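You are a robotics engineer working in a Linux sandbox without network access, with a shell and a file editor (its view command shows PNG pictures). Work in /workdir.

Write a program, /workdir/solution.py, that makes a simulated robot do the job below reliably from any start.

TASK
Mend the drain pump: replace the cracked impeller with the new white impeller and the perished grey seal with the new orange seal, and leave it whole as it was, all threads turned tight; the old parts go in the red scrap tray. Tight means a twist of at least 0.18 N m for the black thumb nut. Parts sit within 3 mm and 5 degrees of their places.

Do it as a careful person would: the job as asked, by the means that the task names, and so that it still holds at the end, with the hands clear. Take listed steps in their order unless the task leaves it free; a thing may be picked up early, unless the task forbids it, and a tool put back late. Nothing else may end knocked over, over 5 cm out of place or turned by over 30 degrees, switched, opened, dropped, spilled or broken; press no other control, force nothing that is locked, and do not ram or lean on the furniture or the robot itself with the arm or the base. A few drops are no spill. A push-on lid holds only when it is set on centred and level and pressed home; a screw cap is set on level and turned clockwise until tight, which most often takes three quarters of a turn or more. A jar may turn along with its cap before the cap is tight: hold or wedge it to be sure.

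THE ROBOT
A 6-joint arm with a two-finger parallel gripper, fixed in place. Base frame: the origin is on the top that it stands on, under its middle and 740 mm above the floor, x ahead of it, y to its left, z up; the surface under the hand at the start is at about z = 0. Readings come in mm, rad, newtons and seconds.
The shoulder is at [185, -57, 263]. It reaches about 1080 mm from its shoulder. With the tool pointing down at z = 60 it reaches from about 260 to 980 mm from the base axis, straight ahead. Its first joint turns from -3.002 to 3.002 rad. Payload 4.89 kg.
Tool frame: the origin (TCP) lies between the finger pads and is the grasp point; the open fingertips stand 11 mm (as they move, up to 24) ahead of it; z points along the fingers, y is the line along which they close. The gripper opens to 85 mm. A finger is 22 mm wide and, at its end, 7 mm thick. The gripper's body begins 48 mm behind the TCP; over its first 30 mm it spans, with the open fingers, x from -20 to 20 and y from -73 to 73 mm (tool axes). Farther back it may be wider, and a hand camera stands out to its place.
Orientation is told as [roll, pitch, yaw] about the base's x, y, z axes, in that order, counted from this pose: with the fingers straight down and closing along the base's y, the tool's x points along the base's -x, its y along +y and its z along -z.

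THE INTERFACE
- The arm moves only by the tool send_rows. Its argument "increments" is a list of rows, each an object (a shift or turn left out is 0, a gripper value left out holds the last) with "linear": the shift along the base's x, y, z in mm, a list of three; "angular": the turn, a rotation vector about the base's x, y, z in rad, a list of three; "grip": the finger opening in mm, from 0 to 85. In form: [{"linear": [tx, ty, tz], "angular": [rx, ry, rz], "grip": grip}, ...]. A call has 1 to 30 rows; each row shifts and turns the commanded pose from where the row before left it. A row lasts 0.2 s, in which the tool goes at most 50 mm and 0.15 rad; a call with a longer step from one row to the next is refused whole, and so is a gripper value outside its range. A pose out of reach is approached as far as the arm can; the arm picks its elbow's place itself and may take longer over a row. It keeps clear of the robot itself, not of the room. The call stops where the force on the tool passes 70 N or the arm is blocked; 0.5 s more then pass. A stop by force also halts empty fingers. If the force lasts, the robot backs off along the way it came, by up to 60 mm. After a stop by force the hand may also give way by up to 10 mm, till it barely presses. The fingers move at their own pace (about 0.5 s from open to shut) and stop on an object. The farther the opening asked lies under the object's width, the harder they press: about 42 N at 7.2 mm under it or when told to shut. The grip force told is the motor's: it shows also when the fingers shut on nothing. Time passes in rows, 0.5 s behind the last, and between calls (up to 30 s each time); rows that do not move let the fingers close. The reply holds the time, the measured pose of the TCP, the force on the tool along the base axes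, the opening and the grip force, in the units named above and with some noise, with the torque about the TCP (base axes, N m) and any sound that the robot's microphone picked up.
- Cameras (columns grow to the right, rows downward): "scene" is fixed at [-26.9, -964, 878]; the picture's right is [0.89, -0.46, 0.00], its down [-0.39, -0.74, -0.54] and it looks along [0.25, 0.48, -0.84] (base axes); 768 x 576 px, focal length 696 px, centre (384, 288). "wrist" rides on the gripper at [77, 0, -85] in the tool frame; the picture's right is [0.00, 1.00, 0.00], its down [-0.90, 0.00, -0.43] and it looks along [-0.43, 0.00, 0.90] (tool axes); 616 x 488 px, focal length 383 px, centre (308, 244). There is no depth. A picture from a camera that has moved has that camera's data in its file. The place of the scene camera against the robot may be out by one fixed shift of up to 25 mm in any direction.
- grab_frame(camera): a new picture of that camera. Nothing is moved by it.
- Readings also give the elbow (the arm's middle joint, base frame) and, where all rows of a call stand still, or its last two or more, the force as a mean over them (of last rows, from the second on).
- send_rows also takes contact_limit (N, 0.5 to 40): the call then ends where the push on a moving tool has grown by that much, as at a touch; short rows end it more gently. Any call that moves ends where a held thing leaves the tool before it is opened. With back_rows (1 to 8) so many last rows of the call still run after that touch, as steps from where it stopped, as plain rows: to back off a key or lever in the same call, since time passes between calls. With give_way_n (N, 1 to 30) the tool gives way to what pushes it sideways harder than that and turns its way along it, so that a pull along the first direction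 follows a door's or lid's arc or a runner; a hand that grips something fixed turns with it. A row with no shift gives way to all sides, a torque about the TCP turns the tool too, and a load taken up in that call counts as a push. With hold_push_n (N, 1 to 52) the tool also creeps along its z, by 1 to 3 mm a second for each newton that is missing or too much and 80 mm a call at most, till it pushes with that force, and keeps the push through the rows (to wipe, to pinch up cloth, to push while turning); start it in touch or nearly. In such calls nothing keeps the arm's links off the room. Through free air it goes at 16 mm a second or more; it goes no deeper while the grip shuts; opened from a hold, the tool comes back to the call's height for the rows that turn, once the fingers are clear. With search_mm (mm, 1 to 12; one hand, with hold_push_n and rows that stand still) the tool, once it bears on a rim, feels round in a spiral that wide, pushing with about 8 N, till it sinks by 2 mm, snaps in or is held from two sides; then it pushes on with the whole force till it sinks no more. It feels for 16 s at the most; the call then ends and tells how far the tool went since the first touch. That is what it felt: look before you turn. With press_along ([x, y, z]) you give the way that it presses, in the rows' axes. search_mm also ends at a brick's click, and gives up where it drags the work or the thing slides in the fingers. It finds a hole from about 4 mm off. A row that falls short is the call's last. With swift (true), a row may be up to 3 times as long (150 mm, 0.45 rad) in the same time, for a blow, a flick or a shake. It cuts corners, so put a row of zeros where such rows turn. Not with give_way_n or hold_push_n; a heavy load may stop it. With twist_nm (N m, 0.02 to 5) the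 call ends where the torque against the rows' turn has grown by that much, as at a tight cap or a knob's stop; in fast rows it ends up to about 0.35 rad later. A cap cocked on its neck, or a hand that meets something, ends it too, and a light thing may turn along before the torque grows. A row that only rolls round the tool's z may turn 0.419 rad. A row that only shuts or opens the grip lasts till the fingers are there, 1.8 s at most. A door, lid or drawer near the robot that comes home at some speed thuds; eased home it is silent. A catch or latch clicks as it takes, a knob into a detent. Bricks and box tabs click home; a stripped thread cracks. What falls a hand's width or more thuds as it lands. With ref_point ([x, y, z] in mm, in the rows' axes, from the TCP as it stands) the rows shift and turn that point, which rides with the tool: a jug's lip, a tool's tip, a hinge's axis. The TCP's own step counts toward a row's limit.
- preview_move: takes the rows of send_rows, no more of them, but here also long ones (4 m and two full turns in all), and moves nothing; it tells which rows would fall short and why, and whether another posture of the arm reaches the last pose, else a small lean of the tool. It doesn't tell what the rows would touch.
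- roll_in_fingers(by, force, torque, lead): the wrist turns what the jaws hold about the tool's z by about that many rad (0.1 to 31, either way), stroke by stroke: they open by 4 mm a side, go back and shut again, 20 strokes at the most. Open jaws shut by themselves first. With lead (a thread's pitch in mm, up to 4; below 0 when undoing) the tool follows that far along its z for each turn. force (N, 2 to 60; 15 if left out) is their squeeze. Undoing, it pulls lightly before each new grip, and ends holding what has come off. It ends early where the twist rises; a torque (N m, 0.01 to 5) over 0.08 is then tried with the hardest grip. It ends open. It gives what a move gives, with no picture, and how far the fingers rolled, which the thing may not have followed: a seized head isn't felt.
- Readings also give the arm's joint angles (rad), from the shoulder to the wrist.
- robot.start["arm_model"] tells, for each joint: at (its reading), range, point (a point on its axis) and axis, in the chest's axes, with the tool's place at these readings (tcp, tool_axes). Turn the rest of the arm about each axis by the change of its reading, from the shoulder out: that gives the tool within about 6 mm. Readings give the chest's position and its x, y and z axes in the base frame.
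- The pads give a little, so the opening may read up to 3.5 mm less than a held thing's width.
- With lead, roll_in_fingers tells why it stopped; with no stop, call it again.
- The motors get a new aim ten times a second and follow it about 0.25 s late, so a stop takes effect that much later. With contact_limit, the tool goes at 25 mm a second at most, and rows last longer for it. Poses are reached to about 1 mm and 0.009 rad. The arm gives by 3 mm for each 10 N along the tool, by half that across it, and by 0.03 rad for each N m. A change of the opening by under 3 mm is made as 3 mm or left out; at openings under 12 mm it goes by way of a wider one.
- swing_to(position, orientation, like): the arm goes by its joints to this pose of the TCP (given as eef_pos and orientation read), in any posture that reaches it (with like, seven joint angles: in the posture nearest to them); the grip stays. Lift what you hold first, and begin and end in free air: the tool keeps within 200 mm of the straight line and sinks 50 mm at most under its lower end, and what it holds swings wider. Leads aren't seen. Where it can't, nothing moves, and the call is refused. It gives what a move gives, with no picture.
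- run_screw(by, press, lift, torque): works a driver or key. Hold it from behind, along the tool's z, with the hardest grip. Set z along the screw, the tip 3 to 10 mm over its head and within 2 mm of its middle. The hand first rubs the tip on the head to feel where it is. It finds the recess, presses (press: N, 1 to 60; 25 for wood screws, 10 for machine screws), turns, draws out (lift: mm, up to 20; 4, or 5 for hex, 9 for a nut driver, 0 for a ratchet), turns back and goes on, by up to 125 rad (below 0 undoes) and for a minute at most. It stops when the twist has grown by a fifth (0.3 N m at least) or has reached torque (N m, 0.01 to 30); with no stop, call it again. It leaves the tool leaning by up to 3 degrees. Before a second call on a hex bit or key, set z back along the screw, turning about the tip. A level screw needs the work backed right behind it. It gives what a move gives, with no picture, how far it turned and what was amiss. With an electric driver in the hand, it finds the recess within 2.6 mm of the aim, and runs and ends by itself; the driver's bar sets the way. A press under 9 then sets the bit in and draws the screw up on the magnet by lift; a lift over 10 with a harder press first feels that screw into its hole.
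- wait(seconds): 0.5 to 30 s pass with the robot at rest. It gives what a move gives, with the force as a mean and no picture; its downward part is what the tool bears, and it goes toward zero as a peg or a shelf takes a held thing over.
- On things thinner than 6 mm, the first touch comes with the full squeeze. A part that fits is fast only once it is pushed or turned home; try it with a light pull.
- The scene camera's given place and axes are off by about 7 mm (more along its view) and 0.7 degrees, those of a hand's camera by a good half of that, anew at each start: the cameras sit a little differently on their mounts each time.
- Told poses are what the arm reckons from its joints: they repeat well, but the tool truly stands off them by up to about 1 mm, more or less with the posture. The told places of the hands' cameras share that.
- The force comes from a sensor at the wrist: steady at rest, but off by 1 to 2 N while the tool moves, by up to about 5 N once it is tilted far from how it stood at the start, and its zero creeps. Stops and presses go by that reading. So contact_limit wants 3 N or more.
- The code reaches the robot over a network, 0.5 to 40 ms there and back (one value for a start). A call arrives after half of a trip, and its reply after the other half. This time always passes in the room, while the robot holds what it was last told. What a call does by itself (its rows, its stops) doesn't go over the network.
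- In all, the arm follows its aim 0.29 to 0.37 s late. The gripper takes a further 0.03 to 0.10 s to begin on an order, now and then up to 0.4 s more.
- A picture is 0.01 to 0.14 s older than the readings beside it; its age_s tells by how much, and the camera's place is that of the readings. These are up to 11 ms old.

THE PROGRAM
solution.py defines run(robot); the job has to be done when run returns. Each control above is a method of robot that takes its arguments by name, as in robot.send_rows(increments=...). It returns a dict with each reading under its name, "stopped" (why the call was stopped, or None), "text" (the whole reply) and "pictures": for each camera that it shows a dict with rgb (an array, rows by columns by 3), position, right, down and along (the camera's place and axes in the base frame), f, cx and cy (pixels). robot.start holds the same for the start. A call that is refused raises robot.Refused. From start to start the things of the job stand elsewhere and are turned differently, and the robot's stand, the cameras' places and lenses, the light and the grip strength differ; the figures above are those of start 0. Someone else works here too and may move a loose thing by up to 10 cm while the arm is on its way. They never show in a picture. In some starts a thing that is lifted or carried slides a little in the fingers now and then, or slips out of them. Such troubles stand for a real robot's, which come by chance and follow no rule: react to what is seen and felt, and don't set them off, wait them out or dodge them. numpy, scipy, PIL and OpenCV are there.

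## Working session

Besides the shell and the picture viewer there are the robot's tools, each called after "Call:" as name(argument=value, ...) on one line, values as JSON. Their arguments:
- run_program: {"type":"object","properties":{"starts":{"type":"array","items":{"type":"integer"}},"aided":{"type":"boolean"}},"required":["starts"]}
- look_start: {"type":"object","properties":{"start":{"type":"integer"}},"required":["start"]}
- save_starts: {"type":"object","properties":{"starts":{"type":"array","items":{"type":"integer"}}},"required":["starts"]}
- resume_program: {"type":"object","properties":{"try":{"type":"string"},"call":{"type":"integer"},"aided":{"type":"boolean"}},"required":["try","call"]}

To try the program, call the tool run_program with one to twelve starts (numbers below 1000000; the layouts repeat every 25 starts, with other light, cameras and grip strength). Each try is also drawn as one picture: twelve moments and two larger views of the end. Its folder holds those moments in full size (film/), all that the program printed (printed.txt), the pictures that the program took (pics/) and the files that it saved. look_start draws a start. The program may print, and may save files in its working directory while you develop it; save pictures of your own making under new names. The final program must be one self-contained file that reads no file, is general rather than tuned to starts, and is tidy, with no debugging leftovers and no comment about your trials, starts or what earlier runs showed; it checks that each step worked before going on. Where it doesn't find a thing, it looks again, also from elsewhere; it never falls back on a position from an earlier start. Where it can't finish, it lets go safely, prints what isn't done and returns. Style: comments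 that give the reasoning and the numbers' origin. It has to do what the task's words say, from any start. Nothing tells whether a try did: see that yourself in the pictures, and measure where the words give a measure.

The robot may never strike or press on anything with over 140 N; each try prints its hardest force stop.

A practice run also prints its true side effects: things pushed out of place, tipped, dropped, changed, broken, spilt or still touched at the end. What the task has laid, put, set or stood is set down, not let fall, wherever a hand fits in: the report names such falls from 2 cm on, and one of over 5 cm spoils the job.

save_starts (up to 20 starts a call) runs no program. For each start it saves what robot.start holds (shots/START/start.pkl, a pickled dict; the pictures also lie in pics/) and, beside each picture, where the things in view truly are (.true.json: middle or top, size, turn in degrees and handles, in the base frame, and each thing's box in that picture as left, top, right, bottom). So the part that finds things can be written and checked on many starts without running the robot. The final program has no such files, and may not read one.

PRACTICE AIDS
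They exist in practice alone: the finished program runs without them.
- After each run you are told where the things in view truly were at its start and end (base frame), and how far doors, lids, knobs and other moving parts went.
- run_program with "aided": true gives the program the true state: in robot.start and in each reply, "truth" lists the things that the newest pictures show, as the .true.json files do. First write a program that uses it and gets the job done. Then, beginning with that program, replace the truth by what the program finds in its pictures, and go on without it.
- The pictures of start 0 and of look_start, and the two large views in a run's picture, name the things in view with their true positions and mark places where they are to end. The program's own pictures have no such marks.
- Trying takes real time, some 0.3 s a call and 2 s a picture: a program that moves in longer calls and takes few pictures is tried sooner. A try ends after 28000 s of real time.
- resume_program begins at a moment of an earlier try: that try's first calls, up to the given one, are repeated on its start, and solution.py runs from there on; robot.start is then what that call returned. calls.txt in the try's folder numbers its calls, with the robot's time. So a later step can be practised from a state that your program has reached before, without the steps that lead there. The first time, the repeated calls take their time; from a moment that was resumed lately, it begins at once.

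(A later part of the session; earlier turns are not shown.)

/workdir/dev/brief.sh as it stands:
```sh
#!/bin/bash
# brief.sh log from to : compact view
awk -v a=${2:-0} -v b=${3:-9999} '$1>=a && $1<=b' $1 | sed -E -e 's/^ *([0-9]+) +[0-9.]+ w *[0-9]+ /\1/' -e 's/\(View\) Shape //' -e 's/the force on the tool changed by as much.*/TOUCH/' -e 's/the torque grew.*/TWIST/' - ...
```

```bash
cd /workdir; cat src/g_job.py; cat dev/lib.py
```

```text
STROKE = 2 * ROLL  # what the wrist turns in one go
LEAD = 1.0  # the studs' pitch, mm
TIGHT = 0.29  # N m: well over the 0.18 asked for, and about half of what makes the pads slip


class Job(Cell):
    """The repair, step by step."""

    # Taking and setting down

    def over_pump(self, poses, across=False):
        """Of these poses the one whose fingers stay clear of the studs, with the least wrist roll."""
        def cost(tool):
            off_line = abs(math.sin(tool.yaw - self.pump.pose.yaw - across * PI / 2))
            return 10 * off_line + abs(self.arm.roll_at(tool)) + 100 * (abs(self.arm.roll_at(tool)) > 3)
        return min(poses, key=cost)

    def close_on(self, part, tool, pose):
        """From just over a part: down, shut, and check by the width that it is held."""
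        arm = self.arm
        if arm.lower(tool):
            raise Mishap(f'the fingers met something beside the {part.name}')
        arm.grip(0, 1)
        if abs(arm.opening - part.grasp.width) > 2.5:
            arm.grip(part.grasp.opening)
            raise Mishap(f'the fingers missed the {part.name}')
        self.take(part, pose)

    def take(self, part, pose):
        self.held = self.arm.tool.inverse() * pose
        self.held.p[1] = -part.grasp.aside  # the pads centre it
        self.record(part, 'hand')
        self.look()

    def pick_up(self, part):
        """Takes a part from the work top."""
        def suits(tool):
            # The chamber goes on one way round only, and the wrist must be able to roll to that.
            there = self.seat(part) * part.pose.inverse() * tool
            return part is not self.chamber or abs(self.arm.roll_at(there)) < ROLL

        chosen = {}

        def grasp():
            if not chosen or np.linalg.norm(chosen['at'] - part.pose.p) > 10:
                # Close to the robot the hand gets down only by leaning away from it.
                for lean in (0, 0.15, 0.3, 0.45):
                    tools = [t for pitch in {lean, -lean} for t in part.grasp.poses(part.pose, pitch)]
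                    tool = self.best(tools, part.grasp.opening, part, suits)
                    if tool:
                        break
                else:
                    raise Unfinished(f'the {part.name} is out of reach')
                chosen.update(at=part.pose.p, tool=part.pose.inverse() * tool)
            return part.pose * chosen['tool']

        self.line_up(part, lambda: grasp().raised(part.top - part.grasp.tip + 25), part.grasp.opening)
        self.close_on(part, grasp(), part.pose)

    def let_go(self, part, where, pose=None):
        arm = self.arm
        arm.ease()
        pose = pose or arm.tool * self.held
        self.record(part, where, pose)
        arm.grip(part.grasp.opening - 3)

    def set_down(self, part, place, where):
        """Lowers the load till it stands at this place, and opens."""
        arm = self.arm
        goal = place * self.held.inverse()
        if not (arm.lower(goal.raised(2.5), 3) or arm.feel(goal.p[2] - 12)) or arm.tool.p[2] > goal.p[2] + 4:
            raise Mishap(f"the {part.name} didn't come to rest where it should")
        self.let_go(part, where, place)
        arm.rise(self.clear())

    def park(self, part):
        """Sets the load down on a free place, to be fetched later."""
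        place = self.free_place(part)
        tools = [place.moved([0, 0, 0, 0, 0, yaw]) * self.held.inverse() for yaw in np.arange(12) * PI / 6]
        tool = self.best(tools, part.grasp.opening, part)
        if not tool:
            raise Unfinished(f'there is no place in reach for the {part.name}')
        place = tool * self.held
        self.arm.travel(tool.raised(25), self.clear())
        self.look()
        self.set_down(part, place, 'ground')

    def scrap(self, part, along):
        """Lays the load in the tray, this far along it; the fingers open across the tray."""
        def place():
            turns = [upright((along, 0), TRAY_FLOOR, yaw) for yaw in np.arange(12) * PI / 6 - self.held.yaw]
            return min((self.tray.pose * t for t in turns), key=cost)

        def cost(pose):
            tool = pose * self.held.inverse()
            roll = abs(self.arm.roll_at(tool))
            return 30 * abs(math.sin(tool.yaw - self.tray.pose.yaw)) + roll + 100 * (roll > ROLL)

        self.line_up(self.tray, lambda: (place() * self.held.inverse()).raised(120))
        self.set_down(part, place(), 'tray')

    # Taking the pump apart

    def at_nut(self, nut, roll, risen=0.0):
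        return self.arm.rolled(self.seat(nut).p, EAR + risen + nut.grasp.tip + tip_ahead(nut.grasp.width), roll)

    def reach_nut(self, nut, roll, risen=0.0):
        self.line_up(self.pump, lambda: self.at_nut(nut, roll, risen + 30), nut.grasp.opening)
        if self.arm.lower(self.at_nut(nut, roll, risen)):
            raise Mishap(f'the fingers met something beside the {nut.name}')

    def regrip(self, nut, roll, risen, hard=False):
        """Opens, rolls the wrist back and takes the nut anew."""
        arm = self.arm
        if arm.opening < nut.grasp.width + 5:
            arm.grip(nut.grasp.opening - 3)
        if abs(arm.roll - roll) > 0.1:
            arm.spin_to(roll)
        arm.settle(self.at_nut(nut, roll, risen))
        arm.grip(0 if hard else nut.grasp.width - 2.3)
        if abs(arm.opening - nut.grasp.width) > 1.8:
            raise Mishap(f"the {nut.name} isn't between the fingers")

    def threaded(self):
        """A light pull on the nut in the fingers: tells whether its thread holds it."""
        arm = self.arm
        z = arm.tool.p[2]
        holds = arm.feel(z + 5, 4, 1.0)
        if holds:
            arm.ease()
        return holds

    def unscrew(self, nut):
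        arm, risen = self.arm, 0.0
        self.reach_nut(nut, ROLL)
        for stroke in range(14):
            self.regrip(nut, ROLL, risen, hard=stroke == 0)
            arm.spin(STROKE, LEAD)
            risen = min(THREAD, risen + LEAD * STROKE / (2 * PI))
            if risen == THREAD:
                pose = self.seat(nut).raised(THREAD - arm.tool.p[2])
                if not self.threaded():
                    arm.grip(0)
                    self.take(nut, pose.raised(arm.tool.p[2]))
                    return self.draw_off(nut)
        raise Mishap(f"the {nut.name} doesn't come off its stud")

    def draw_off(self, part):
        """Draws the load straight up, till it is clear of all that guided it."""
        arm = self.arm
        if arm.feel(arm.tool.p[2] + 25, 40, 2.5):
            arm.ease()
            raise Mishap(f"the {part.name} doesn't come away")

    def lift_off(self, part):
        """Takes the chamber or the impeller from its seat."""
        def grasp():
            return self.over_pump(part.grasp.poses(self.seat(part)), part is self.chamber)

        self.line_up(self.pump, lambda: grasp().raised(40), part.grasp.opening)
        self.close_on(part, grasp(), self.seat(part))
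        self.draw_off(part)

    def pull_seal(self, seal):
        """Seated, the seal leaves no wall to take: it is first drawn up by its outside."""
        arm = self.arm

        def across(z):
            return self.over_pump(hand(self.pump.pose.p, z, self.pump.pose.yaw + half) for half in (0, PI))

        for squeeze in (50, 48, 45, None):
            view = self.line_up(self.pump, lambda: across(145), 68)
            pose, share = max((fit([view], SEAL, self.seat(seal).raised(up), (1, 1, 2, 0.03, 0.03, 0))
                               for up in (0, 3, 6, 9)), key=lambda f: f[1])
            seal.seat = Pose([0, 0, pose.p[2]])
            if share > SEEN and pose.p[2] > FLANGE + 5.5:
                break
            if squeeze is None or arm.lower(across(FLANGE + 1.5 + tip_ahead(56))):
                raise Mishap(f"the {seal.name} doesn't come up")
            arm.grip(squeeze, 1)
            top = arm.tool.p[2] + FLANGE + 7.5 - pose.p[2]
            for _ in range(12):
                if arm.tool.p[2] > top - 0.5:
                    break
                arm.send([{'linear': [0, 0, min(2.5, top - arm.tool.p[2] + 0.3)]}, STILL, STILL])
            arm.ease()
            arm.grip(68)
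        tool = self.over_pump(seal.grasp.poses(upright(pose.p, pose.p[2], self.pump.pose.yaw)))
        arm.go(tool.at_height(arm.tool.p[2]), seal.grasp.opening - 2)
        self.close_on(seal, tool, pose)
        self.draw_off(seal)

    # Putting it together

    def insert(self, part, meets, rests, slack):
        """Lowers the load over its seat.

        Its origin is at the height meets where it could first catch, and within slack of rests when it is on.
        """
        arm = self.arm
        turns = np.arange(0, 2 * PI - 0.1, part.period or PI / 12)

        def goal(z):
            seats = (self.seat(part).at_height(z).moved([0, 0, 0, 0, 0, angle]) for angle in turns)
            return self.over_pump(seat * self.held.inverse() for seat in seats)

        def sunk():
            return (arm.tool * self.held).p[2] < rests + slack

        for attempt in range(4):
            self.line_up(self.pump, lambda: goal(meets + 14))
            if not arm.lower(goal(meets + 2), 3):
                arm.feel(goal(rests - 4).p[2], step=1.2)
            if not sunk() and attempt > 0:
                arm.send([STILL] * 5, hold_push_n=8, search_mm=3)
            if sunk():
                return
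            arm.go(goal(meets + 14))
        raise Mishap(f"the {part.name} doesn't go onto its place")

    def press_home(self, part, opening):
        """Pushes a part home with the fingertips, and checks by their height that it went."""
        arm = self.arm

        def goal(above):
            z = part.seat.p[2] + part.top + tip_ahead(opening) + above
            return self.over_pump(hand(self.pump.pose.p, z, self.pump.pose.yaw + half) for half in (0, PI))

        self.line_up(self.pump, lambda: goal(30), opening)
        if not arm.lower(goal(10), 4):
            arm.feel(goal(-3).p[2], 6)
        arm.press(47)
        proud = arm.tool.p[2] - goal(0).p[2]
        arm.go(goal(40))
        if abs(proud) > 2:
            raise Mishap(f"the {part.name} doesn't go home")

    def fit_seal(self, seal):
        self.insert(seal, 85, 83, 3)
        self.let_go(seal, 'pump')
        self.arm.rise(145)
        self.press_home(seal, 42)

    def fit_impeller(self, impeller):
        self.insert(impeller, 104, 89.5, 3)
        self.let_go(impeller, 'pump')
        self.arm.rise(165)
        self.press_home(impeller, 0)

    def fit_chamber(self, chamber):
        self.insert(chamber, 115, FLANGE, 3)
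        self.arm.press(10)
        self.let_go(chamber, 'pump')

    def screw_on(self, nut):
        """Sets a nut on its stud and runs it down to just short of the chamber's ear."""
        arm, risen = self.arm, THREAD
        self.insert(nut, STUD_TOP, EAR + THREAD, 3)
        self.let_go(nut, 'pump')
        for stroke in range(12):
            self.regrip(nut, -ROLL, risen)
            if risen == THREAD:
                arm.send([{'linear': [0, 0, -1]}])  # 3 N, for the thread to take
            if not arm.spin(-STROKE, LEAD, twist_nm=0.15):
                return
            if risen == THREAD and not self.threaded():
                arm.feel(arm.tool.p[2] - 8)
                continue
            risen -= LEAD * STROKE / (2 * PI)
            if risen < 1:
                return
        raise Mishap(f"the {nut.name}'s thread doesn't take")

    def tighten(self):
        """Turn about, as one nut alone would lever the chamber up, till neither turns any further."""
        arm, firm = self.arm, 0
        for visit in range(12):
            nut = self.nuts[visit % 2]
            twist = 0.15 if visit < 2 else TIGHT
            if arm.opening < nut.grasp.width + 5:
                arm.grip(nut.grasp.opening)
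            self.reach_nut(nut, -ROLL, -1)
            turned = 0.0
            for _ in range(4):
                self.regrip(nut, -ROLL, -1, hard=True)
                arm.send([STILL] * 10)  # the twist that comes with the grip dies away in 2 s
                arm.spin(-STROKE if visit < 2 else -1.2, LEAD, 0.15 if visit < 2 else 0.04, twist_nm=twist)
                turned += arm.roll + ROLL
                if arm.stopped:
                    break
            firm = firm + 1 if twist == TIGHT and 'torque' in arm.stopped and turned < 0.25 else 0
            if firm == 2:
                arm.grip(nut.grasp.opening)
                return
        raise Mishap("the nuts don't come tight")

    def mend(self):
        self.calibrate()
        for nut in self.nuts:
            self.unscrew(nut)
            self.park(nut)
        self.lift_off(self.chamber)
        self.park(self.chamber)
        self.lift_off(self.old_impeller)
        self.scrap(self.old_impeller, -38)
        self.pull_seal(self.old_seal)
        self.scrap(self.old_seal, 28)
        self.pick_up(self.new_seal)
        self.fit_seal(self.new_seal)
        self.pick_up(self.new_impeller)
        self.fit_impeller(self.new_impeller)
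        self.pick_up(self.chamber)
        self.fit_chamber(self.chamber)
        for nut in self.nuts:
            self.pick_up(nut)
            self.screw_on(nut)
        self.tighten()
        self.arm.rise(300)


def run(robot):
    job = Job(robot)
    try:
        job.mend()
    except (Mishap, Unfinished) as trouble:
        print('Not done:', trouble)
        job.arm.rise(300)
import sys, pickle, glob, json, os
src = ''.join(open(f).read() for f in sorted(glob.glob('/workdir/src/[a-g]_*.py')))
exec(compile(src, 'src', 'exec'))
np.set_printoptions(precision=2, suppress=True, linewidth=200)
def load(path, fault=None):
    d = pickle.load(open(path if path.endswith('.pkl') else path + '.pkl', 'rb')); l = d['last']
    tool = Pose(l['eef_pos'], Rotation.from_euler('xyz', l['orientation']).as_matrix() @ FLIP)
    v = View(d['pic'], tool, l['grip_width'], fault); v.name = path; v.truth = d['rep'].get('truth', l.get('truth')) or []
    v.truth = v.truth + [t for t in l.get('truth', []) if t['name'] not in [q['name'] for q in v.truth]]
    return v
def tpose(v, name, z=None):
    t = [t for t in v.truth if name in t['name']][0]
    c = t.get('centre', t.get('top'))
    return upright(c, t['foot_top_z'][0] if z is None else z, math.radians(t['yaw']))
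def draw(v, items, sc=3, crop=True, gamma=0.6):
    im = cv2.resize((255 * (v.rgb / 255) ** gamma).astype(np.uint8)[:, :, ::-1], None, fx=sc, fy=sc, interpolation=cv2.INTER_CUBIC)
    allp = []
    for shape, pose in items:
        pts, px, n = v.outline(shape, pose)
        if not len(pts): continue
        off, st = v.nearest_edges(px, n, 2); allp.append(px)
        for p, o, s in zip(px, off, st):
            col = (0, 255, 0) if abs(o) < 1 and s > 0.7 * CLEAR_EDGE else (0, 0, 255)
            cv2.circle(im, tuple(np.round(((p + 0.5) * sc - 0.5) * 8).astype(int)), 10, col, -1, cv2.LINE_AA, 3)
    if crop and allp:
        a = np.vstack(allp); lo = np.maximum(a.min(0) - 12, 0) * sc; hi = (a.max(0) + 12) * sc
        im = im[int(lo[1]):int(hi[1]), int(lo[0]):int(hi[0])]
    return im
def sheet(ims, cols, out='/tmp/m.png', maxw=1600):
    h = max(i.shape[0] for i in ims); w = max(i.shape[1] for i in ims)
    M = np.zeros(((len(ims) + cols - 1) // cols * h, cols * w, 3), np.uint8)
    for k, i in enumerate(ims): M[k // cols * h:k // cols * h + i.shape[0], k % cols * w:k % cols * w + i.shape[1]] = i
    if M.shape[1] > maxw: M = cv2.resize(M, None, fx=maxw / M.shape[1], fy=maxw / M.shape[1], interpolation=cv2.INTER_AREA)
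    cv2.imwrite(out, M)
```

```bash
cd /workdir; ls runs | tail -20; ls runs/018_start14; cat runs/018_start14/printed.txt; grep -n -E '^ *[0-9]+ +[0-9.]+ w *[0-9]+ >' runs/018_start14/log.txt | cut -c1-90
```

```text
009_start0
010_start0
011_start0
012_start0
013_start0
014_start0
015_start0
016_start0
017_start1
017_start12
017_start14
017_start22
017_start4
017_start6
018_start0
018_start1
018_start12
018_start14
018_start4
018_start6
calls.txt
film
film.png
log.txt
pics
printed.txt
solution.py
views.pkl
t 864 wall 1315 cpu 15 calls 569
1:   0    0.0 w   0 > calibrate 
58:  19   29.8 w  30 > unscrew first thumb nut
161:  79  139.0 w 178 > park first thumb nut
196:  91  154.2 w 195 > unscrew second thumb nut
295: 147  254.3 w 342 > park second thumb nut
329: 159  268.6 w 362 > lift_off chamber
356: 168  282.1 w 375 > park chamber
391: 180  296.1 w 394 > lift_off cracked impeller
417: 189  309.6 w 409 > scrap cracked impeller -38
451: 200  328.2 w 435 > pull_seal perished seal
511: 222  357.8 w 473 > scrap perished seal 28
546: 233  376.4 w 496 > pick_up new seal
597: 249  392.1 w 510 > fit_seal new seal
671: 282  433.8 w 584 > pick_up new impeller
712: 305  445.4 w 595 > fit_impeller new impeller
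775: 330  479.4 w 658 > pick_up chamber
801: 340  491.9 w 673 > fit_chamber chamber
854: 357  519.0 w 729 > pick_up first thumb nut
880: 367  529.8 w 740 > screw_on first thumb nut
969: 412  610.3 w 885 > pick_up second thumb nut
1000: 423  621.5 w 900 > screw_on second thumb nut
1114: 472  709.6 w1071 > tighten 
```

```bash
cd /workdir; W=210 dev/brief.sh runs/018_start14/log.txt 472 570
```

```text
472 . 14r [509.3,-131.1,147.6] [-0.002,-0.002,2.866] F[-5.0,-0.9,3.3] Tz0.06 g26.4/18 j2.84  {'twist_nm': 0.15} 
472     TRUTH black thumb nut [([508.0,-131.0,127.0],32.0,0)]
472> tighten 
473 . 1r [509.3,-131.2,147.5] [-0.002,0.0,2.862] F[-0.36,0.44,0.09] Tz0.03 g38.4/0 j2.85   
473 > reach_nut first thumb nut -2.85 -1
473  > line_up pump 38
474   . 3r [509.8,-131.3,199.9] [-0.002,0.0,2.862] F[0.1,0.1,-0.3] Tz0.01 g38.4/0 j2.85   
475   . 30r [552.3,-196.8,199.6] [0.007,0.0,0.683] F[-0.4,0.3,-0.3] Tz0.01 g38.4/0 j-1.32   
476   . 12r [565.1,-223.7,199.3] [-0.002,0.002,2.187] F[-0.2,0.7,-0.2] Tz0.03 g38.4/0 j-2.85   
477   . 2r [566.3,-223.2,176.4] [0.005,-0.003,2.185] F[-0.3,0.0,0.8] Tz0.02 g38.4/0 j-2.84   
478    = fit <537.5 -177.4 0.0 y-1.019 l0.000> -> (<537.4 -177.3 0.0 y-1.017 l0.000>,0.70)
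478    = fit <537.5 -177.4 0.0 y-1.019 l0.000> -> (<537.4 -177.3 0.0 y-1.017 l0.000>,0.70)
479   . 6r [565.0,-223.0,154.2] [-0.002,0.002,2.185] F[-0.3,0.6,0.9] Tz0.02 g38.4/0 j-2.85   
480   . 2r [566.4,-223.3,149.1] [-0.001,0.002,2.194] F[-0.1,0.4,0.5] Tz0.02 g38.4/0 j-2.85   
481   . 3r [566.3,-223.3,146.3] [-0.001,0.002,2.194] F[-0.5,0.1,0.6] Tz0.03 g38.4/0 j-2.85   
481 > regrip first thumb nut -2.85 -1
482  . 1r [565.5,-223.2,146.0] [0.005,-0.004,2.187] F[0.2,0.1,0.1] Tz0.03 g38.4/0 j-2.85   
483  . 1r [565.7,-223.1,146.1] [0.005,-0.004,2.187] F[0.82,0.27,0.36] Tz0.04 g26.4/40 j-2.85   
484 . 10r [565.6,-223.1,146.1] [0.005,-0.004,2.187] F[1.33,0.29,0.48] Tz0.06 g26.4/41 j-2.85   
485 . 30r [565.1,-222.2,145.5] [0.009,0.0,-1.775] F[-0.8,0.6,0.3] Tz-0.11 g26.4/40 j1.11 in row 28: TWIST
485     TRUTH black thumb nut [([565.0,-223.0,126.0],35.0,0)]
486 . 1r [565.1,-222.1,145.5] [0.009,0.0,-1.764] F[-0.64,-0.14,0.33] Tz0.02 g38.0/0 j1.10   
486     TRUTH black thumb nut [([565.0,-223.0,126.0],36.0,0)]
486 > reach_nut second thumb nut -2.85 -1
486  > line_up pump 38
487   . 3r [565.1,-222.2,200.4] [0.009,0.0,-1.764] F[-0.6,0.0,-0.4] Tz0.02 g38.4/0 j1.10   
488   . 30r [509.2,-131.2,199.9] [-0.001,0.002,2.271] F[-0.5,0.2,0.0] Tz0.01 g38.4/0 j-2.85   
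489   . 2r [509.0,-131.6,176.4] [-0.002,0.0,2.278] F[-0.2,1.0,0.4] Tz0.04 g38.0/0 j-2.85   
490    = fit <537.4 -177.3 0.0 y-1.017 l0.000> -> (<537.4 -178.0 0.0 y-1.022 l0.000>,0.73)
491   . 6r [508.6,-131.4,153.7] [0.0,-0.002,2.269] F[0.4,0.0,0.3] Tz0.03 g38.0/0 j-2.85   
492   . 2r [509.7,-132.6,149.0] [0.0,-0.002,2.277] F[0.2,0.6,0.5] Tz0.03 g38.0/0 j-2.85   
493   . 3r [509.3,-131.5,146.5] [0.0,-0.002,2.27] F[0.2,0.1,0.5] Tz0.04 g38.0/0 j-2.85   
493 > regrip second thumb nut -2.85 -1
494  . 1r [509.0,-131.4,146.2] [0.005,0.005,2.277] F[-0.1,0.2,0.4] Tz0.03 g38.4/0 j-2.85   
495  . 1r [508.9,-132.7,145.5] [0.0,-0.002,2.278] F[0.4,0.2,0.0] Tz0.03 g38.0/0 j-2.86   
496  . 1r [510.1,-131.6,146.2] [0.0,-0.002,2.271] F[0.3,0.5,0.0] Tz0.03 g38.4/0 j-2.85   
497  . 1r [509.0,-131.5,146.0] [-0.007,0.005,2.269] F[0.3,0.2,0.2] Tz0.03 g38.0/0 j-2.85   
498  . 1r [508.8,-131.8,146.2] [-0.005,0.005,2.269] F[-0.86,-0.46,0.81] Tz0.02 g26.8/41 j-2.85   
499 . 10r [508.8,-131.8,146.2] [-0.005,0.005,2.269] F[-1.36,-1.07,0.94] Tz0.03 g26.8/41 j-2.85   
500 . 30r [507.9,-130.3,145.8] [-0.007,0.012,-1.023] F[0.3,0.3,0.6] Tz-0.08 g26.8/41 j0.45 in row 23: TWIST
500     TRUTH black thumb nut [([508.0,-131.0,126.0],-157.0,0)]
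501 . 1r [507.9,-130.3,145.8] [-0.007,0.012,-1.012] F[0.23,0.31,0.65] Tz0.02 g38.4/0 j0.44   
501 > reach_nut first thumb nut -2.85 -1
501  > line_up pump 38
502   . 3r [507.9,-130.3,200.0] [-0.007,0.01,-1.012] F[-0.2,0.3,0.0] Tz0.02 g38.4/0 j0.44   
503   . 24r [565.2,-224.7,199.5] [0.0,0.004,2.185] F[-0.4,0.4,-0.3] Tz0.03 g38.4/0 j-2.85   
504   . 2r [566.2,-223.4,176.9] [0.0,0.004,2.185] F[-0.6,0.2,0.1] Tz0.02 g38.4/0 j-2.85   
505    = fit <537.4 -178.0 0.0 y-1.022 l0.000> -> (<537.6 -178.0 0.0 y-1.017 l0.000>,0.69)
505    = fit <537.4 -178.0 0.0 y-1.022 l0.000> -> (<537.6 -178.0 0.0 y-1.017 l0.000>,0.69)
506   . 6r [566.6,-224.1,153.7] [0.002,-0.005,2.19] F[-0.3,0.2,0.5] Tz0.03 g38.4/0 j-2.85   
507   . 2r [565.1,-223.7,148.6] [-0.005,0.0,2.191] F[-0.5,0.7,0.1] Tz0.03 g38.4/0 j-2.85   
508   . 2r [566.5,-223.7,146.5] [0.002,-0.005,2.19] F[0.1,0.4,0.3] Tz0.04 g38.4/0 j-2.85   
508 > regrip first thumb nut -2.85 -1
509  . 1r [565.6,-224.6,145.7] [0.0,0.005,2.184] F[0.0,-0.1,0.4] Tz0.04 g38.4/0 j-2.85   
510  . 1r [566.4,-223.4,145.6] [0.0,0.003,2.185] F[0.0,0.2,0.5] Tz0.04 g38.4/0 j-2.84   
511  . 1r [566.0,-224.2,146.9] [0.002,-0.009,2.192] F[0.1,0.0,-0.4] Tz0.02 g38.4/0 j-2.85   
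512  . 1r [565.8,-224.3,145.7] [0.0,0.007,2.192] F[-0.3,0.4,0.2] Tz0.04 g38.4/0 j-2.85   
513  . 1r [566.2,-224.0,145.9] [0.0,0.007,2.192] F[0.66,1.0,0.66] Tz-0.01 g26.8/41 j-2.85   
514 . 10r [566.2,-224.1,145.9] [-0.002,0.007,2.192] F[1.57,1.51,0.9] Tz0.15 g26.8/41 j-2.85   
515 . 30r [566.1,-224.1,145.9] [-0.002,0.005,2.171] F[0.8,0.7,0.0] Tz-0.41 g26.8/41 j-2.83 in row 3: TWIST
516 . 1r [566.1,-224.1,145.9] [-0.002,0.005,2.19] F[0.23,0.4,-0.21] Tz0.01 g37.6/0 j-2.85   
516 > reach_nut second thumb nut -2.85 -1
516  > line_up pump 38
517   . 3r [566.1,-224.1,199.6] [-0.002,0.005,2.19] F[-0.5,0.0,-0.7] Tz0.01 g37.6/0 j-2.85   
518   . 4r [509.3,-132.3,200.2] [0.003,0.004,2.271] F[0.1,0.0,-0.4] Tz0.03 g37.6/0 j-2.85   
519   . 2r [508.6,-131.3,176.3] [-0.004,-0.003,2.271] F[0.1,0.8,0.1] Tz0.03 g37.6/0 j-2.85   
520    = fit <537.6 -178.0 0.0 y-1.017 l0.000> -> (<537.5 -177.8 0.0 y-1.020 l0.000>,0.69)
520    = fit <537.6 -178.0 0.0 y-1.017 l0.000> -> (<537.5 -177.8 0.0 y-1.020 l0.000>,0.69)
521   . 6r [509.2,-132.1,153.7] [0.003,0.002,2.279] F[0.3,0.4,0.2] Tz0.03 g37.6/0 j-2.85   
522   . 2r [509.3,-132.2,149.2] [-0.003,-0.003,2.271] F[-0.5,0.2,0.0] Tz0.02 g37.6/0 j-2.85   
523   . 3r [509.6,-131.1,145.7] [0.002,0.0,2.276] F[-0.3,0.0,0.2] Tz0.03 g37.6/0 j-2.85   
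523 > regrip second thumb nut -2.85 -1
524  . 1r [509.5,-132.3,146.6] [0.002,0.0,2.276] F[0.0,-0.1,0.1] Tz0.02 g37.6/0 j-2.85   
525  . 1r [508.9,-131.5,145.8] [0.002,0.0,2.276] F[0.2,0.1,0.5] Tz0.01 g37.6/0 j-2.85   
526  . 1r [508.8,-131.7,146.0] [0.002,0.0,2.269] F[-0.59,-0.28,0.91] Tz0.08 g26.4/41 j-2.84   
527 . 10r [508.8,-131.7,145.9] [0.002,0.0,2.267] F[-1.16,-0.81,1.0] Tz-0.06 g26.4/40 j-2.84   
528 . 30r [508.6,-131.9,145.9] [0.001,0.0,1.925] F[-1.7,0.4,1.2] Tz-0.20 g26.0/40 j-2.50 in row 10: TWIST
528     TRUTH black thumb nut [([508.0,-131.0,126.0],-176.0,0)]
529 . 1r [508.6,-131.9,145.9] [0.002,0.0,1.934] F[0.0,0.44,0.13] Tz0.04 g38.0/0 j-2.51   
529 > reach_nut first thumb nut -2.85 -1
529  > line_up pump 38
530   . 3r [508.5,-131.7,200.5] [0.002,0.0,1.934] F[-0.5,0.3,-0.2] Tz0.02 g38.0/0 j-2.51   
531   . 4r [565.9,-224.0,199.2] [-0.004,0.0,2.192] F[-0.1,0.6,0.2] Tz0.03 g38.0/0 j-2.85   
532   . 2r [565.2,-223.1,176.3] [0.004,-0.004,2.183] F[-0.5,0.1,-0.2] Tz0.04 g38.0/0 j-2.84   
533    = fit <537.5 -177.8 0.0 y-1.020 l0.000> -> (<537.5 -177.8 0.0 y-1.016 l0.000>,0.66)
533    = fit <537.5 -177.8 0.0 y-1.020 l0.000> -> (<537.5 -177.8 0.0 y-1.016 l0.000>,0.66)
534   . 6r [565.8,-224.4,154.2] [-0.003,0.0,2.192] F[-0.5,0.6,-0.2] Tz0.03 g38.0/0 j-2.85   
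535   . 2r [565.9,-222.9,149.3] [0.002,0.007,2.192] F[0.1,0.2,0.2] Tz0.03 g38.0/0 j-2.85   
536   . 3r [566.7,-223.9,145.1] [0.004,-0.005,2.183] F[-0.1,0.0,0.3] Tz0.03 g38.0/0 j-2.84   
536 > regrip first thumb nut -2.85 -1
537  . 1r [565.6,-224.0,146.1] [-0.003,0.0,2.192] F[-0.4,1.0,0.1] Tz0.03 g38.0/0 j-2.85   
538  . 1r [566.7,-222.9,146.1] [-0.003,0.0,2.192] F[-0.5,0.5,-0.1] Tz0.03 g38.0/0 j-2.85   
539  . 1r [565.1,-224.2,146.2] [0.002,0.007,2.183] F[-0.1,-0.1,0.2] Tz0.01 g38.0/0 j-2.85   
540  . 1r [566.5,-223.2,146.0] [0.003,-0.005,2.192] F[0.0,0.1,0.4] Tz0.02 g38.0/0 j-2.85   
541  . 1r [566.1,-223.6,146.1] [0.005,-0.005,2.192] F[-1.7,-1.09,0.85] Tz0.10 g26.8/41 j-2.85   
542 . 10r [566.1,-223.5,146.0] [0.005,-0.005,2.192] F[-2.61,-1.8,1.0] Tz0.03 g26.8/41 j-2.85   
543 . 30r [566.0,-224.1,146.2] [0.005,-0.007,1.89] F[-1.3,0.2,0.6] Tz-0.26 g26.4/41 j-2.55 in row 9: TWIST
543     TRUTH black thumb nut [([565.0,-223.0,126.0],35.0,0)]
544 . 1r [566.1,-224.1,146.2] [0.004,-0.007,1.904] F[-0.41,0.09,0.41] Tz0.01 g38.0/0 j-2.57   
544     TRUTH black thumb nut [([565.0,-223.0,126.0],36.0,0)]
544 > reach_nut second thumb nut -2.85 -1
544  > line_up pump 38
545   . 3r [565.7,-223.8,199.8] [0.004,-0.007,1.904] F[-0.1,0.4,-0.4] Tz0.02 g38.4/0 j-2.57   
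546   . 4r [509.2,-132.2,200.0] [0.002,-0.002,2.273] F[0.2,-0.4,0.6] Tz0.02 g38.0/0 j-2.85   
547   . 2r [508.7,-131.6,176.1] [0.002,-0.002,2.271] F[-0.2,0.3,0.0] Tz0.03 g38.0/0 j-2.85   
548    = fit <537.5 -177.8 0.0 y-1.016 l0.000> -> (<537.3 -177.9 0.0 y-1.018 l0.000>,0.73)
549   . 6r [509.0,-132.4,153.9] [-0.004,0.004,2.279] F[0.3,-0.3,0.0] Tz0.03 g38.0/0 j-2.86   
550   . 2r [509.0,-132.6,149.1] [0.002,-0.002,2.271] F[0.3,0.4,0.8] Tz0.04 g38.0/0 j-2.85   
551   . 3r [509.4,-131.7,146.3] [0.002,-0.002,2.271] F[-0.1,0.4,0.1] Tz0.03 g38.0/0 j-2.85   
551 > regrip second thumb nut -2.85 -1
552  . 1r [509.2,-131.7,146.2] [-0.003,0.004,2.271] F[-0.1,0.2,0.1] Tz0.04 g38.0/0 j-2.85   
553  . 1r [508.7,-131.8,146.2] [-0.002,0.003,2.278] F[0.46,-0.31,0.48] Tz-0.07 g26.8/40 j-2.85   
554 . 10r [508.7,-131.8,146.1] [-0.002,0.003,2.278] F[0.13,0.28,0.59] Tz-0.11 g26.8/40 j-2.85   
555 . 30r [508.7,-131.8,146.1] [-0.002,0.004,2.242] F[0.3,0.1,0.1] Tz-0.23 g26.8/41 j-2.82 in row 3: TWIST
555     TRUTH black thumb nut [([508.0,-131.0,126.0],-178.0,0)]
556 . 1r [508.7,-131.8,146.1] [-0.002,0.004,2.253] F[-0.4,-0.03,0.0] Tz0.02 g38.4/0 j-2.83   
556 > reach_nut first thumb nut -2.85 -1
556  > line_up pump 38
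557   . 3r [508.5,-131.9,199.8] [-0.002,0.005,2.253] F[0.1,0.2,-0.8] Tz0.02 g38.4/0 j-2.83   
558   . 4r [565.9,-223.7,200.3] [0.0,0.0,2.192] F[-0.4,0.1,0.1] Tz0.03 g38.4/0 j-2.85   
559   . 2r [565.7,-223.5,175.8] [0.0,0.002,2.192] F[-0.3,0.3,0.5] Tz0.04 g38.4/0 j-2.85   
560    = fit <537.3 -177.9 0.0 y-1.018 l0.000> -> (<537.4 -177.8 0.0 y-1.017 l0.000>,0.71)
561   . 6r [565.2,-223.6,154.3] [0.0,0.002,2.183] F[-0.3,-0.2,-0.2] Tz0.04 g38.4/0 j-2.85   
562   . 2r [566.0,-223.8,149.1] [-0.006,-0.005,2.192] F[-0.5,-0.2,0.0] Tz0.03 g38.4/0 j-2.85   
563   . 3r [566.2,-223.7,146.2] [0.007,-0.006,2.192] F[-0.2,-0.1,0.1] Tz0.04 g38.4/0 j-2.85   
563 > regrip first thumb nut -2.85 -1
564  . 1r [566.1,-223.7,146.1] [-0.002,0.002,2.183] F[-0.1,0.0,0.4] Tz0.03 g38.4/0 j-2.85   
565  . 1r [566.0,-223.7,146.2] [0.0,0.002,2.183] F[-0.41,-0.14,0.68] Tz0.10 g26.8/41 j-2.85   
566 . 10r [566.0,-223.7,146.2] [0.0,0.002,2.183] F[-0.45,-0.35,1.0] Tz0.10 g26.8/41 j-2.84   
567 . 30r [566.0,-223.8,146.2] [0.0,0.002,2.161] F[-0.4,-0.3,0.4] Tz-0.41 g26.8/42 j-2.82 in row 3: TWIST
568 . 1r [566.0,-223.7,146.1] [0.0,0.002,2.18] F[-0.24,-0.09,0.34] Tz0.03 g37.6/0 j-2.84   
569. 5r [566.1,-224.0,300.5] [0.0,0.002,2.18] F[0.7,-0.1,0.0] Tz0.02 g37.6/0 j-2.84   
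```

```bash
cd /workdir; W=230 dev/brief.sh runs/018_start14/log.txt 72 92; echo; W=230 dev/brief.sh runs/018_start14/log.txt 160 180
```

```text
72  . 1r [564.7,-222.0,152.4] [-0.002,0.007,2.773] F[-0.4,0.1,0.2] Tz0.01 g34.8/0 j2.85   
73  . 1r [566.1,-222.1,152.3] [0.001,-0.002,2.773] F[-0.3,0.4,0.2] Tz0.00 g34.8/0 j2.85   
74  . 1r [566.1,-222.2,152.4] [0.001,-0.002,2.773] F[-0.27,0.37,0.63] Tz0.00 g26.8/19 j2.85   
75 . 14r [566.0,-222.7,154.3] [0.002,0.0,2.189] F[0.2,-0.3,0.5] Tz0.02 g26.8/19 j-2.85   
75     TRUTH black thumb nut [([565.0,-222.0,133.0],67.0,0)]
75 > threaded 
76   . 5r [566.3,-222.2,158.7] [0.002,0.0,2.189] F[0.1,0.2,-0.3] Tz0.00 g26.8/19 j-2.85   
76       TRUTH black thumb nut [([565.0,-222.0,138.0],67.0,0)]
76  < feel False
76 < threaded False
77 . 1r [566.3,-222.2,158.6] [0.002,0.0,2.189] F[0.08,0.25,-0.2] Tz0.00 g26.8/40 j-2.85   
77 > take first thumb nut <565.4 -222.1 127.3 y-1.010 l0.000>
78   = fit <-0.7 -0.0 31.3 y-3.084 l0.002> (1,0.50,0,0,0,0.03) -> (<-1.8 0.4 31.3 y-3.086 l0.002>,0.60)
78   = fit <0.4 0.5 28.3 y-3.084 l0.002> (2,1,2,0.02,0.05,0.02) -> (<0.2 0.5 28.7 y-3.084 l0.003>,0.73)
78   = fit <-1.8 0.6 31.3 y-3.084 l0.002> (2,1,2,0.02,0.05,0.02) -> (<-1.3 0.6 30.1 y-3.085 l0.023>,0.76)
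78   = fit <-2.9 0.6 31.2 y-3.084 l0.100> (2,1,2,0.02,0.05,0.02) -> (<-1.4 0.6 30.2 y-3.084 l0.023>,0.75)
78   = fit <-5.8 0.6 34.2 y-3.084 l0.100> (2,1,2,0.02,0.05,0.02) -> (<-1.2 0.6 30.0 y-3.084 l0.020>,0.78)
78 > draw_off first thumb nut
79   . 10r [565.9,-222.3,183.9] [0.002,0.0,2.189] F[0.4,-0.2,-0.2] Tz0.00 g26.8/39 j-2.85   
79       TRUTH black thumb nut [([565.0,-222.0,163.0],67.0,0)]
79  < feel False
79> park first thumb nut
79 > free_place first thumb nut
79 < free_place <384.7 -156.2 9.0 y-0.000 l0.000>
80  . preview ok
80 < best <384.8 -157.0 39.2 y1.104 l0.023>
81 . 2r [565.5,-222.2,200.0] [0.002,0.0,2.189] F[-0.3,0.7,0.1] Tz0.01 g26.8/40 j-2.85   
81     TRUTH black thumb nut [([565.0,-222.0,179.0],67.0,0)]
82 . 9r [385.2,-156.6,199.9] [-0.004,0.023,1.107] F[0.2,0.0,0.2] Tz0.01 g26.8/39 j-1.92   
82     TRUTH black thumb nut [([385.0,-156.0,179.0],5.0,1)]
83 . 5r [384.4,-157.4,64.1] [-0.004,0.023,1.107] F[0.8,0.3,0.4] Tz0.01 g26.8/39 j-1.93   
83     TRUTH black thumb nut [([385.0,-157.0,43.0],5.0,1)]
84  = fit <-1.3 0.6 30.1 y-3.085 l0.023> (1,0.50,0,0,0,0.03) -> (<-1.2 0.1 30.1 y-3.088 l0.023>,0.89)
84 > set_down first thumb nut <384.7 -156.2 9.0 y-2.094 l0.000> ground
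85   . 4r [384.3,-156.6,49.7] [-0.012,0.019,1.098] F[0.4,0.2,0.4] Tz0.03 g26.8/39 j-1.92   
85       TRUTH black thumb nut [([385.0,-156.0,29.0],4.0,1)]
86   . 2r [384.4,-156.5,45.1] [-0.004,0.023,1.098] F[0.0,0.4,0.1] Tz0.01 g26.8/40 j-1.92   
86       TRUTH black thumb nut [([385.0,-156.0,24.0],4.0,1)]
87   . 3r [384.6,-156.3,41.6] [-0.004,0.023,1.098] F[-0.3,0.1,0.7] Tz0.02 g26.8/40 j-1.92   
87       TRUTH black thumb nut [([385.0,-156.0,21.0],4.0,1)]
88   . 10r [384.5,-156.5,39.1] [-0.004,0.023,1.098] F[-0.3,0.3,0.9] Tz0.01 g26.8/39 j-1.92 in row 4: TOUCH
88       TRUTH black thumb nut [([385.0,-156.0,18.0],4.0,1)]
88  < feel True
88  > let_go first thumb nut ground <384.7 -156.2 9.0 y-2.094 l0.000>
89    . 2r [384.5,-156.5,39.2] [-0.004,0.023,1.098] F[0.11,0.4,0.73] Tz0.01 g26.8/39 j-1.92   
90   . 1r [384.4,-156.3,39.0] [-0.004,0.023,1.1] F[0.31,0.31,-0.01] Tz0.01 g35.6/0 j-1.92   
90       TRUTH black thumb nut [([385.0,-156.0,18.0],5.0,0)]
91  . 5r [384.7,-155.9,200.2] [-0.004,0.023,1.1] F[0.7,0.2,0.7] Tz0.00 g35.6/0 j-1.91   
91> unscrew second thumb nut
91 > reach_nut second thumb nut 2.85
91  > line_up pump 38
92   . 30r [496.5,-135.3,200.1] [-0.005,-0.002,-3.014] F[0.0,0.1,0.2] Tz0.02 g38.7/0 j2.41   

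160  . 13r [536.6,-176.4,199.6] [-0.004,-0.002,0.555] F[-0.1,0.0,0.1] Tz0.00 g44.9/0 j-1.18   
161  . 2r [536.9,-176.5,193.5] [0.002,0.007,0.566] F[-0.1,0.5,0.0] Tz0.03 g44.9/0 j-1.18   
162   = fit <536.6 -176.6 0.0 y-1.010 l0.000> -> (<536.5 -176.2 0.0 y-1.009 l0.000>,0.86)
162 > close_on chamber <536.5 -176.2 152.7 y0.562 l0.000> <536.5 -176.2 75.0 y-1.009 l0.000>
163   . 9r [537.1,-176.5,160.6] [0.005,-0.005,0.564] F[0.4,-0.1,0.2] Tz0.03 g44.9/0 j-1.19   
164   . 2r [535.9,-176.0,155.7] [-0.001,0.0,0.557] F[0.1,0.3,0.4] Tz0.01 g44.9/0 j-1.18   
165   . 3r [536.8,-177.1,153.0] [-0.002,0.0,0.564] F[0.1,0.5,0.3] Tz0.02 g44.9/0 j-1.19   
166  . 2r [536.6,-176.8,153.1] [-0.002,0.0,0.564] F[0.31,0.43,0.12] Tz0.01 g30.8/41 j-1.19   
166      TRUTH grey pump chamber [([525.0,-184.0,110.0],-58.0,0)]
166  > take chamber <536.5 -176.2 75.0 y-1.009 l0.000>
167    = fit <-0.2 -0.0 78.1 y1.573 l0.002> (1,0.50,0,0,0,0.03) -> (<0.0 0.2 78.1 y1.577 l0.002>,0.90)
167 > draw_off chamber
168   . 10r [536.5,-176.6,177.4] [0.0,0.0,0.566] F[0.2,0.3,-0.6] Tz0.02 g30.8/41 j-1.19   
168       TRUTH grey pump chamber [([525.0,-184.0,134.0],-58.0,0)]
168  < feel False
168> park chamber
168 > free_place chamber
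168 < free_place <620.7 -368.2 9.0 y-0.000 l0.000>
169  . preview ok
169      TRUTH grey pump chamber [([525.0,-184.0,135.0],-58.0,0)]
169 < best <620.7 -368.2 87.1 y0.530 l0.002>
170 . 3r [536.4,-176.6,234.4] [0.0,0.0,0.566] F[0.2,0.8,-0.6] Tz-0.01 g30.8/41 j-1.19   
170     TRUTH grey pump chamber [([525.0,-184.0,192.0],-58.0,0)]
171 . 6r [620.3,-368.5,233.7] [-0.005,0.0,0.529] F[-0.7,0.3,-0.1] Tz0.02 g30.8/41 j-1.31   
171     TRUTH grey pump chamber [([609.0,-376.0,191.0],-60.0,0)]
172 . 4r [620.9,-368.0,111.9] [-0.002,0.0,0.531] F[0.3,0.4,-0.4] Tz0.02 g30.8/41 j-1.31   
172     TRUTH grey pump chamber [([609.0,-375.0,69.0],-60.0,0)]
173  = fit <0.0 0.2 78.1 y1.577 l0.002> (1,0.50,0,0,0,0.03) -> (<-0.3 -0.1 78.1 y1.579 l0.002>,0.94)
173 > set_down chamber <620.7 -368.2 9.0 y-1.047 l0.000> ground
174   . 4r [621.0,-367.9,97.6] [-0.002,0.002,0.531] F[0.3,0.4,-0.3] Tz0.02 g30.8/40 j-1.31   
174       TRUTH grey pump chamber [([609.0,-375.0,55.0],-60.0,0)]
175   . 2r [620.0,-368.0,93.3] [-0.002,0.0,0.531] F[0.0,0.5,-0.2] Tz0.02 g30.8/40 j-1.31   
175       TRUTH grey pump chamber [([608.0,-375.0,50.0],-60.0,0)]
176   . 3r [620.2,-368.6,89.1] [-0.002,0.0,0.531] F[-0.1,0.5,0.0] Tz0.02 g30.8/40 j-1.31   
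176       TRUTH grey pump chamber [([608.0,-376.0,46.0],-60.0,0)]
177   . 10r [620.1,-368.6,87.1] [-0.002,0.0,0.531] F[0.3,0.4,1.0] Tz0.01 g30.8/40 j-1.31 in row 5: TOUCH
177       TRUTH grey pump chamber [([608.0,-375.0,44.0],-60.0,0)]
177  < feel True
177  > let_go chamber ground <620.7 -368.2 9.0 y-1.047 l0.000>
178    . 2r [620.1,-368.5,87.1] [-0.002,0.0,0.531] F[0.19,0.43,0.69] Tz0.01 g30.8/41 j-1.31   
179   . 1r [620.1,-368.5,87.0] [-0.002,0.0,0.531] F[0.14,0.57,0.55] Tz0.01 g42.0/0 j-1.31   
180  . 4r [620.5,-368.1,200.4] [-0.002,0.0,0.531] F[-0.3,0.9,0.0] Tz0.02 g42.0/0 j-1.31   
180> lift_off cracked impeller
180 > line_up pump 28
```

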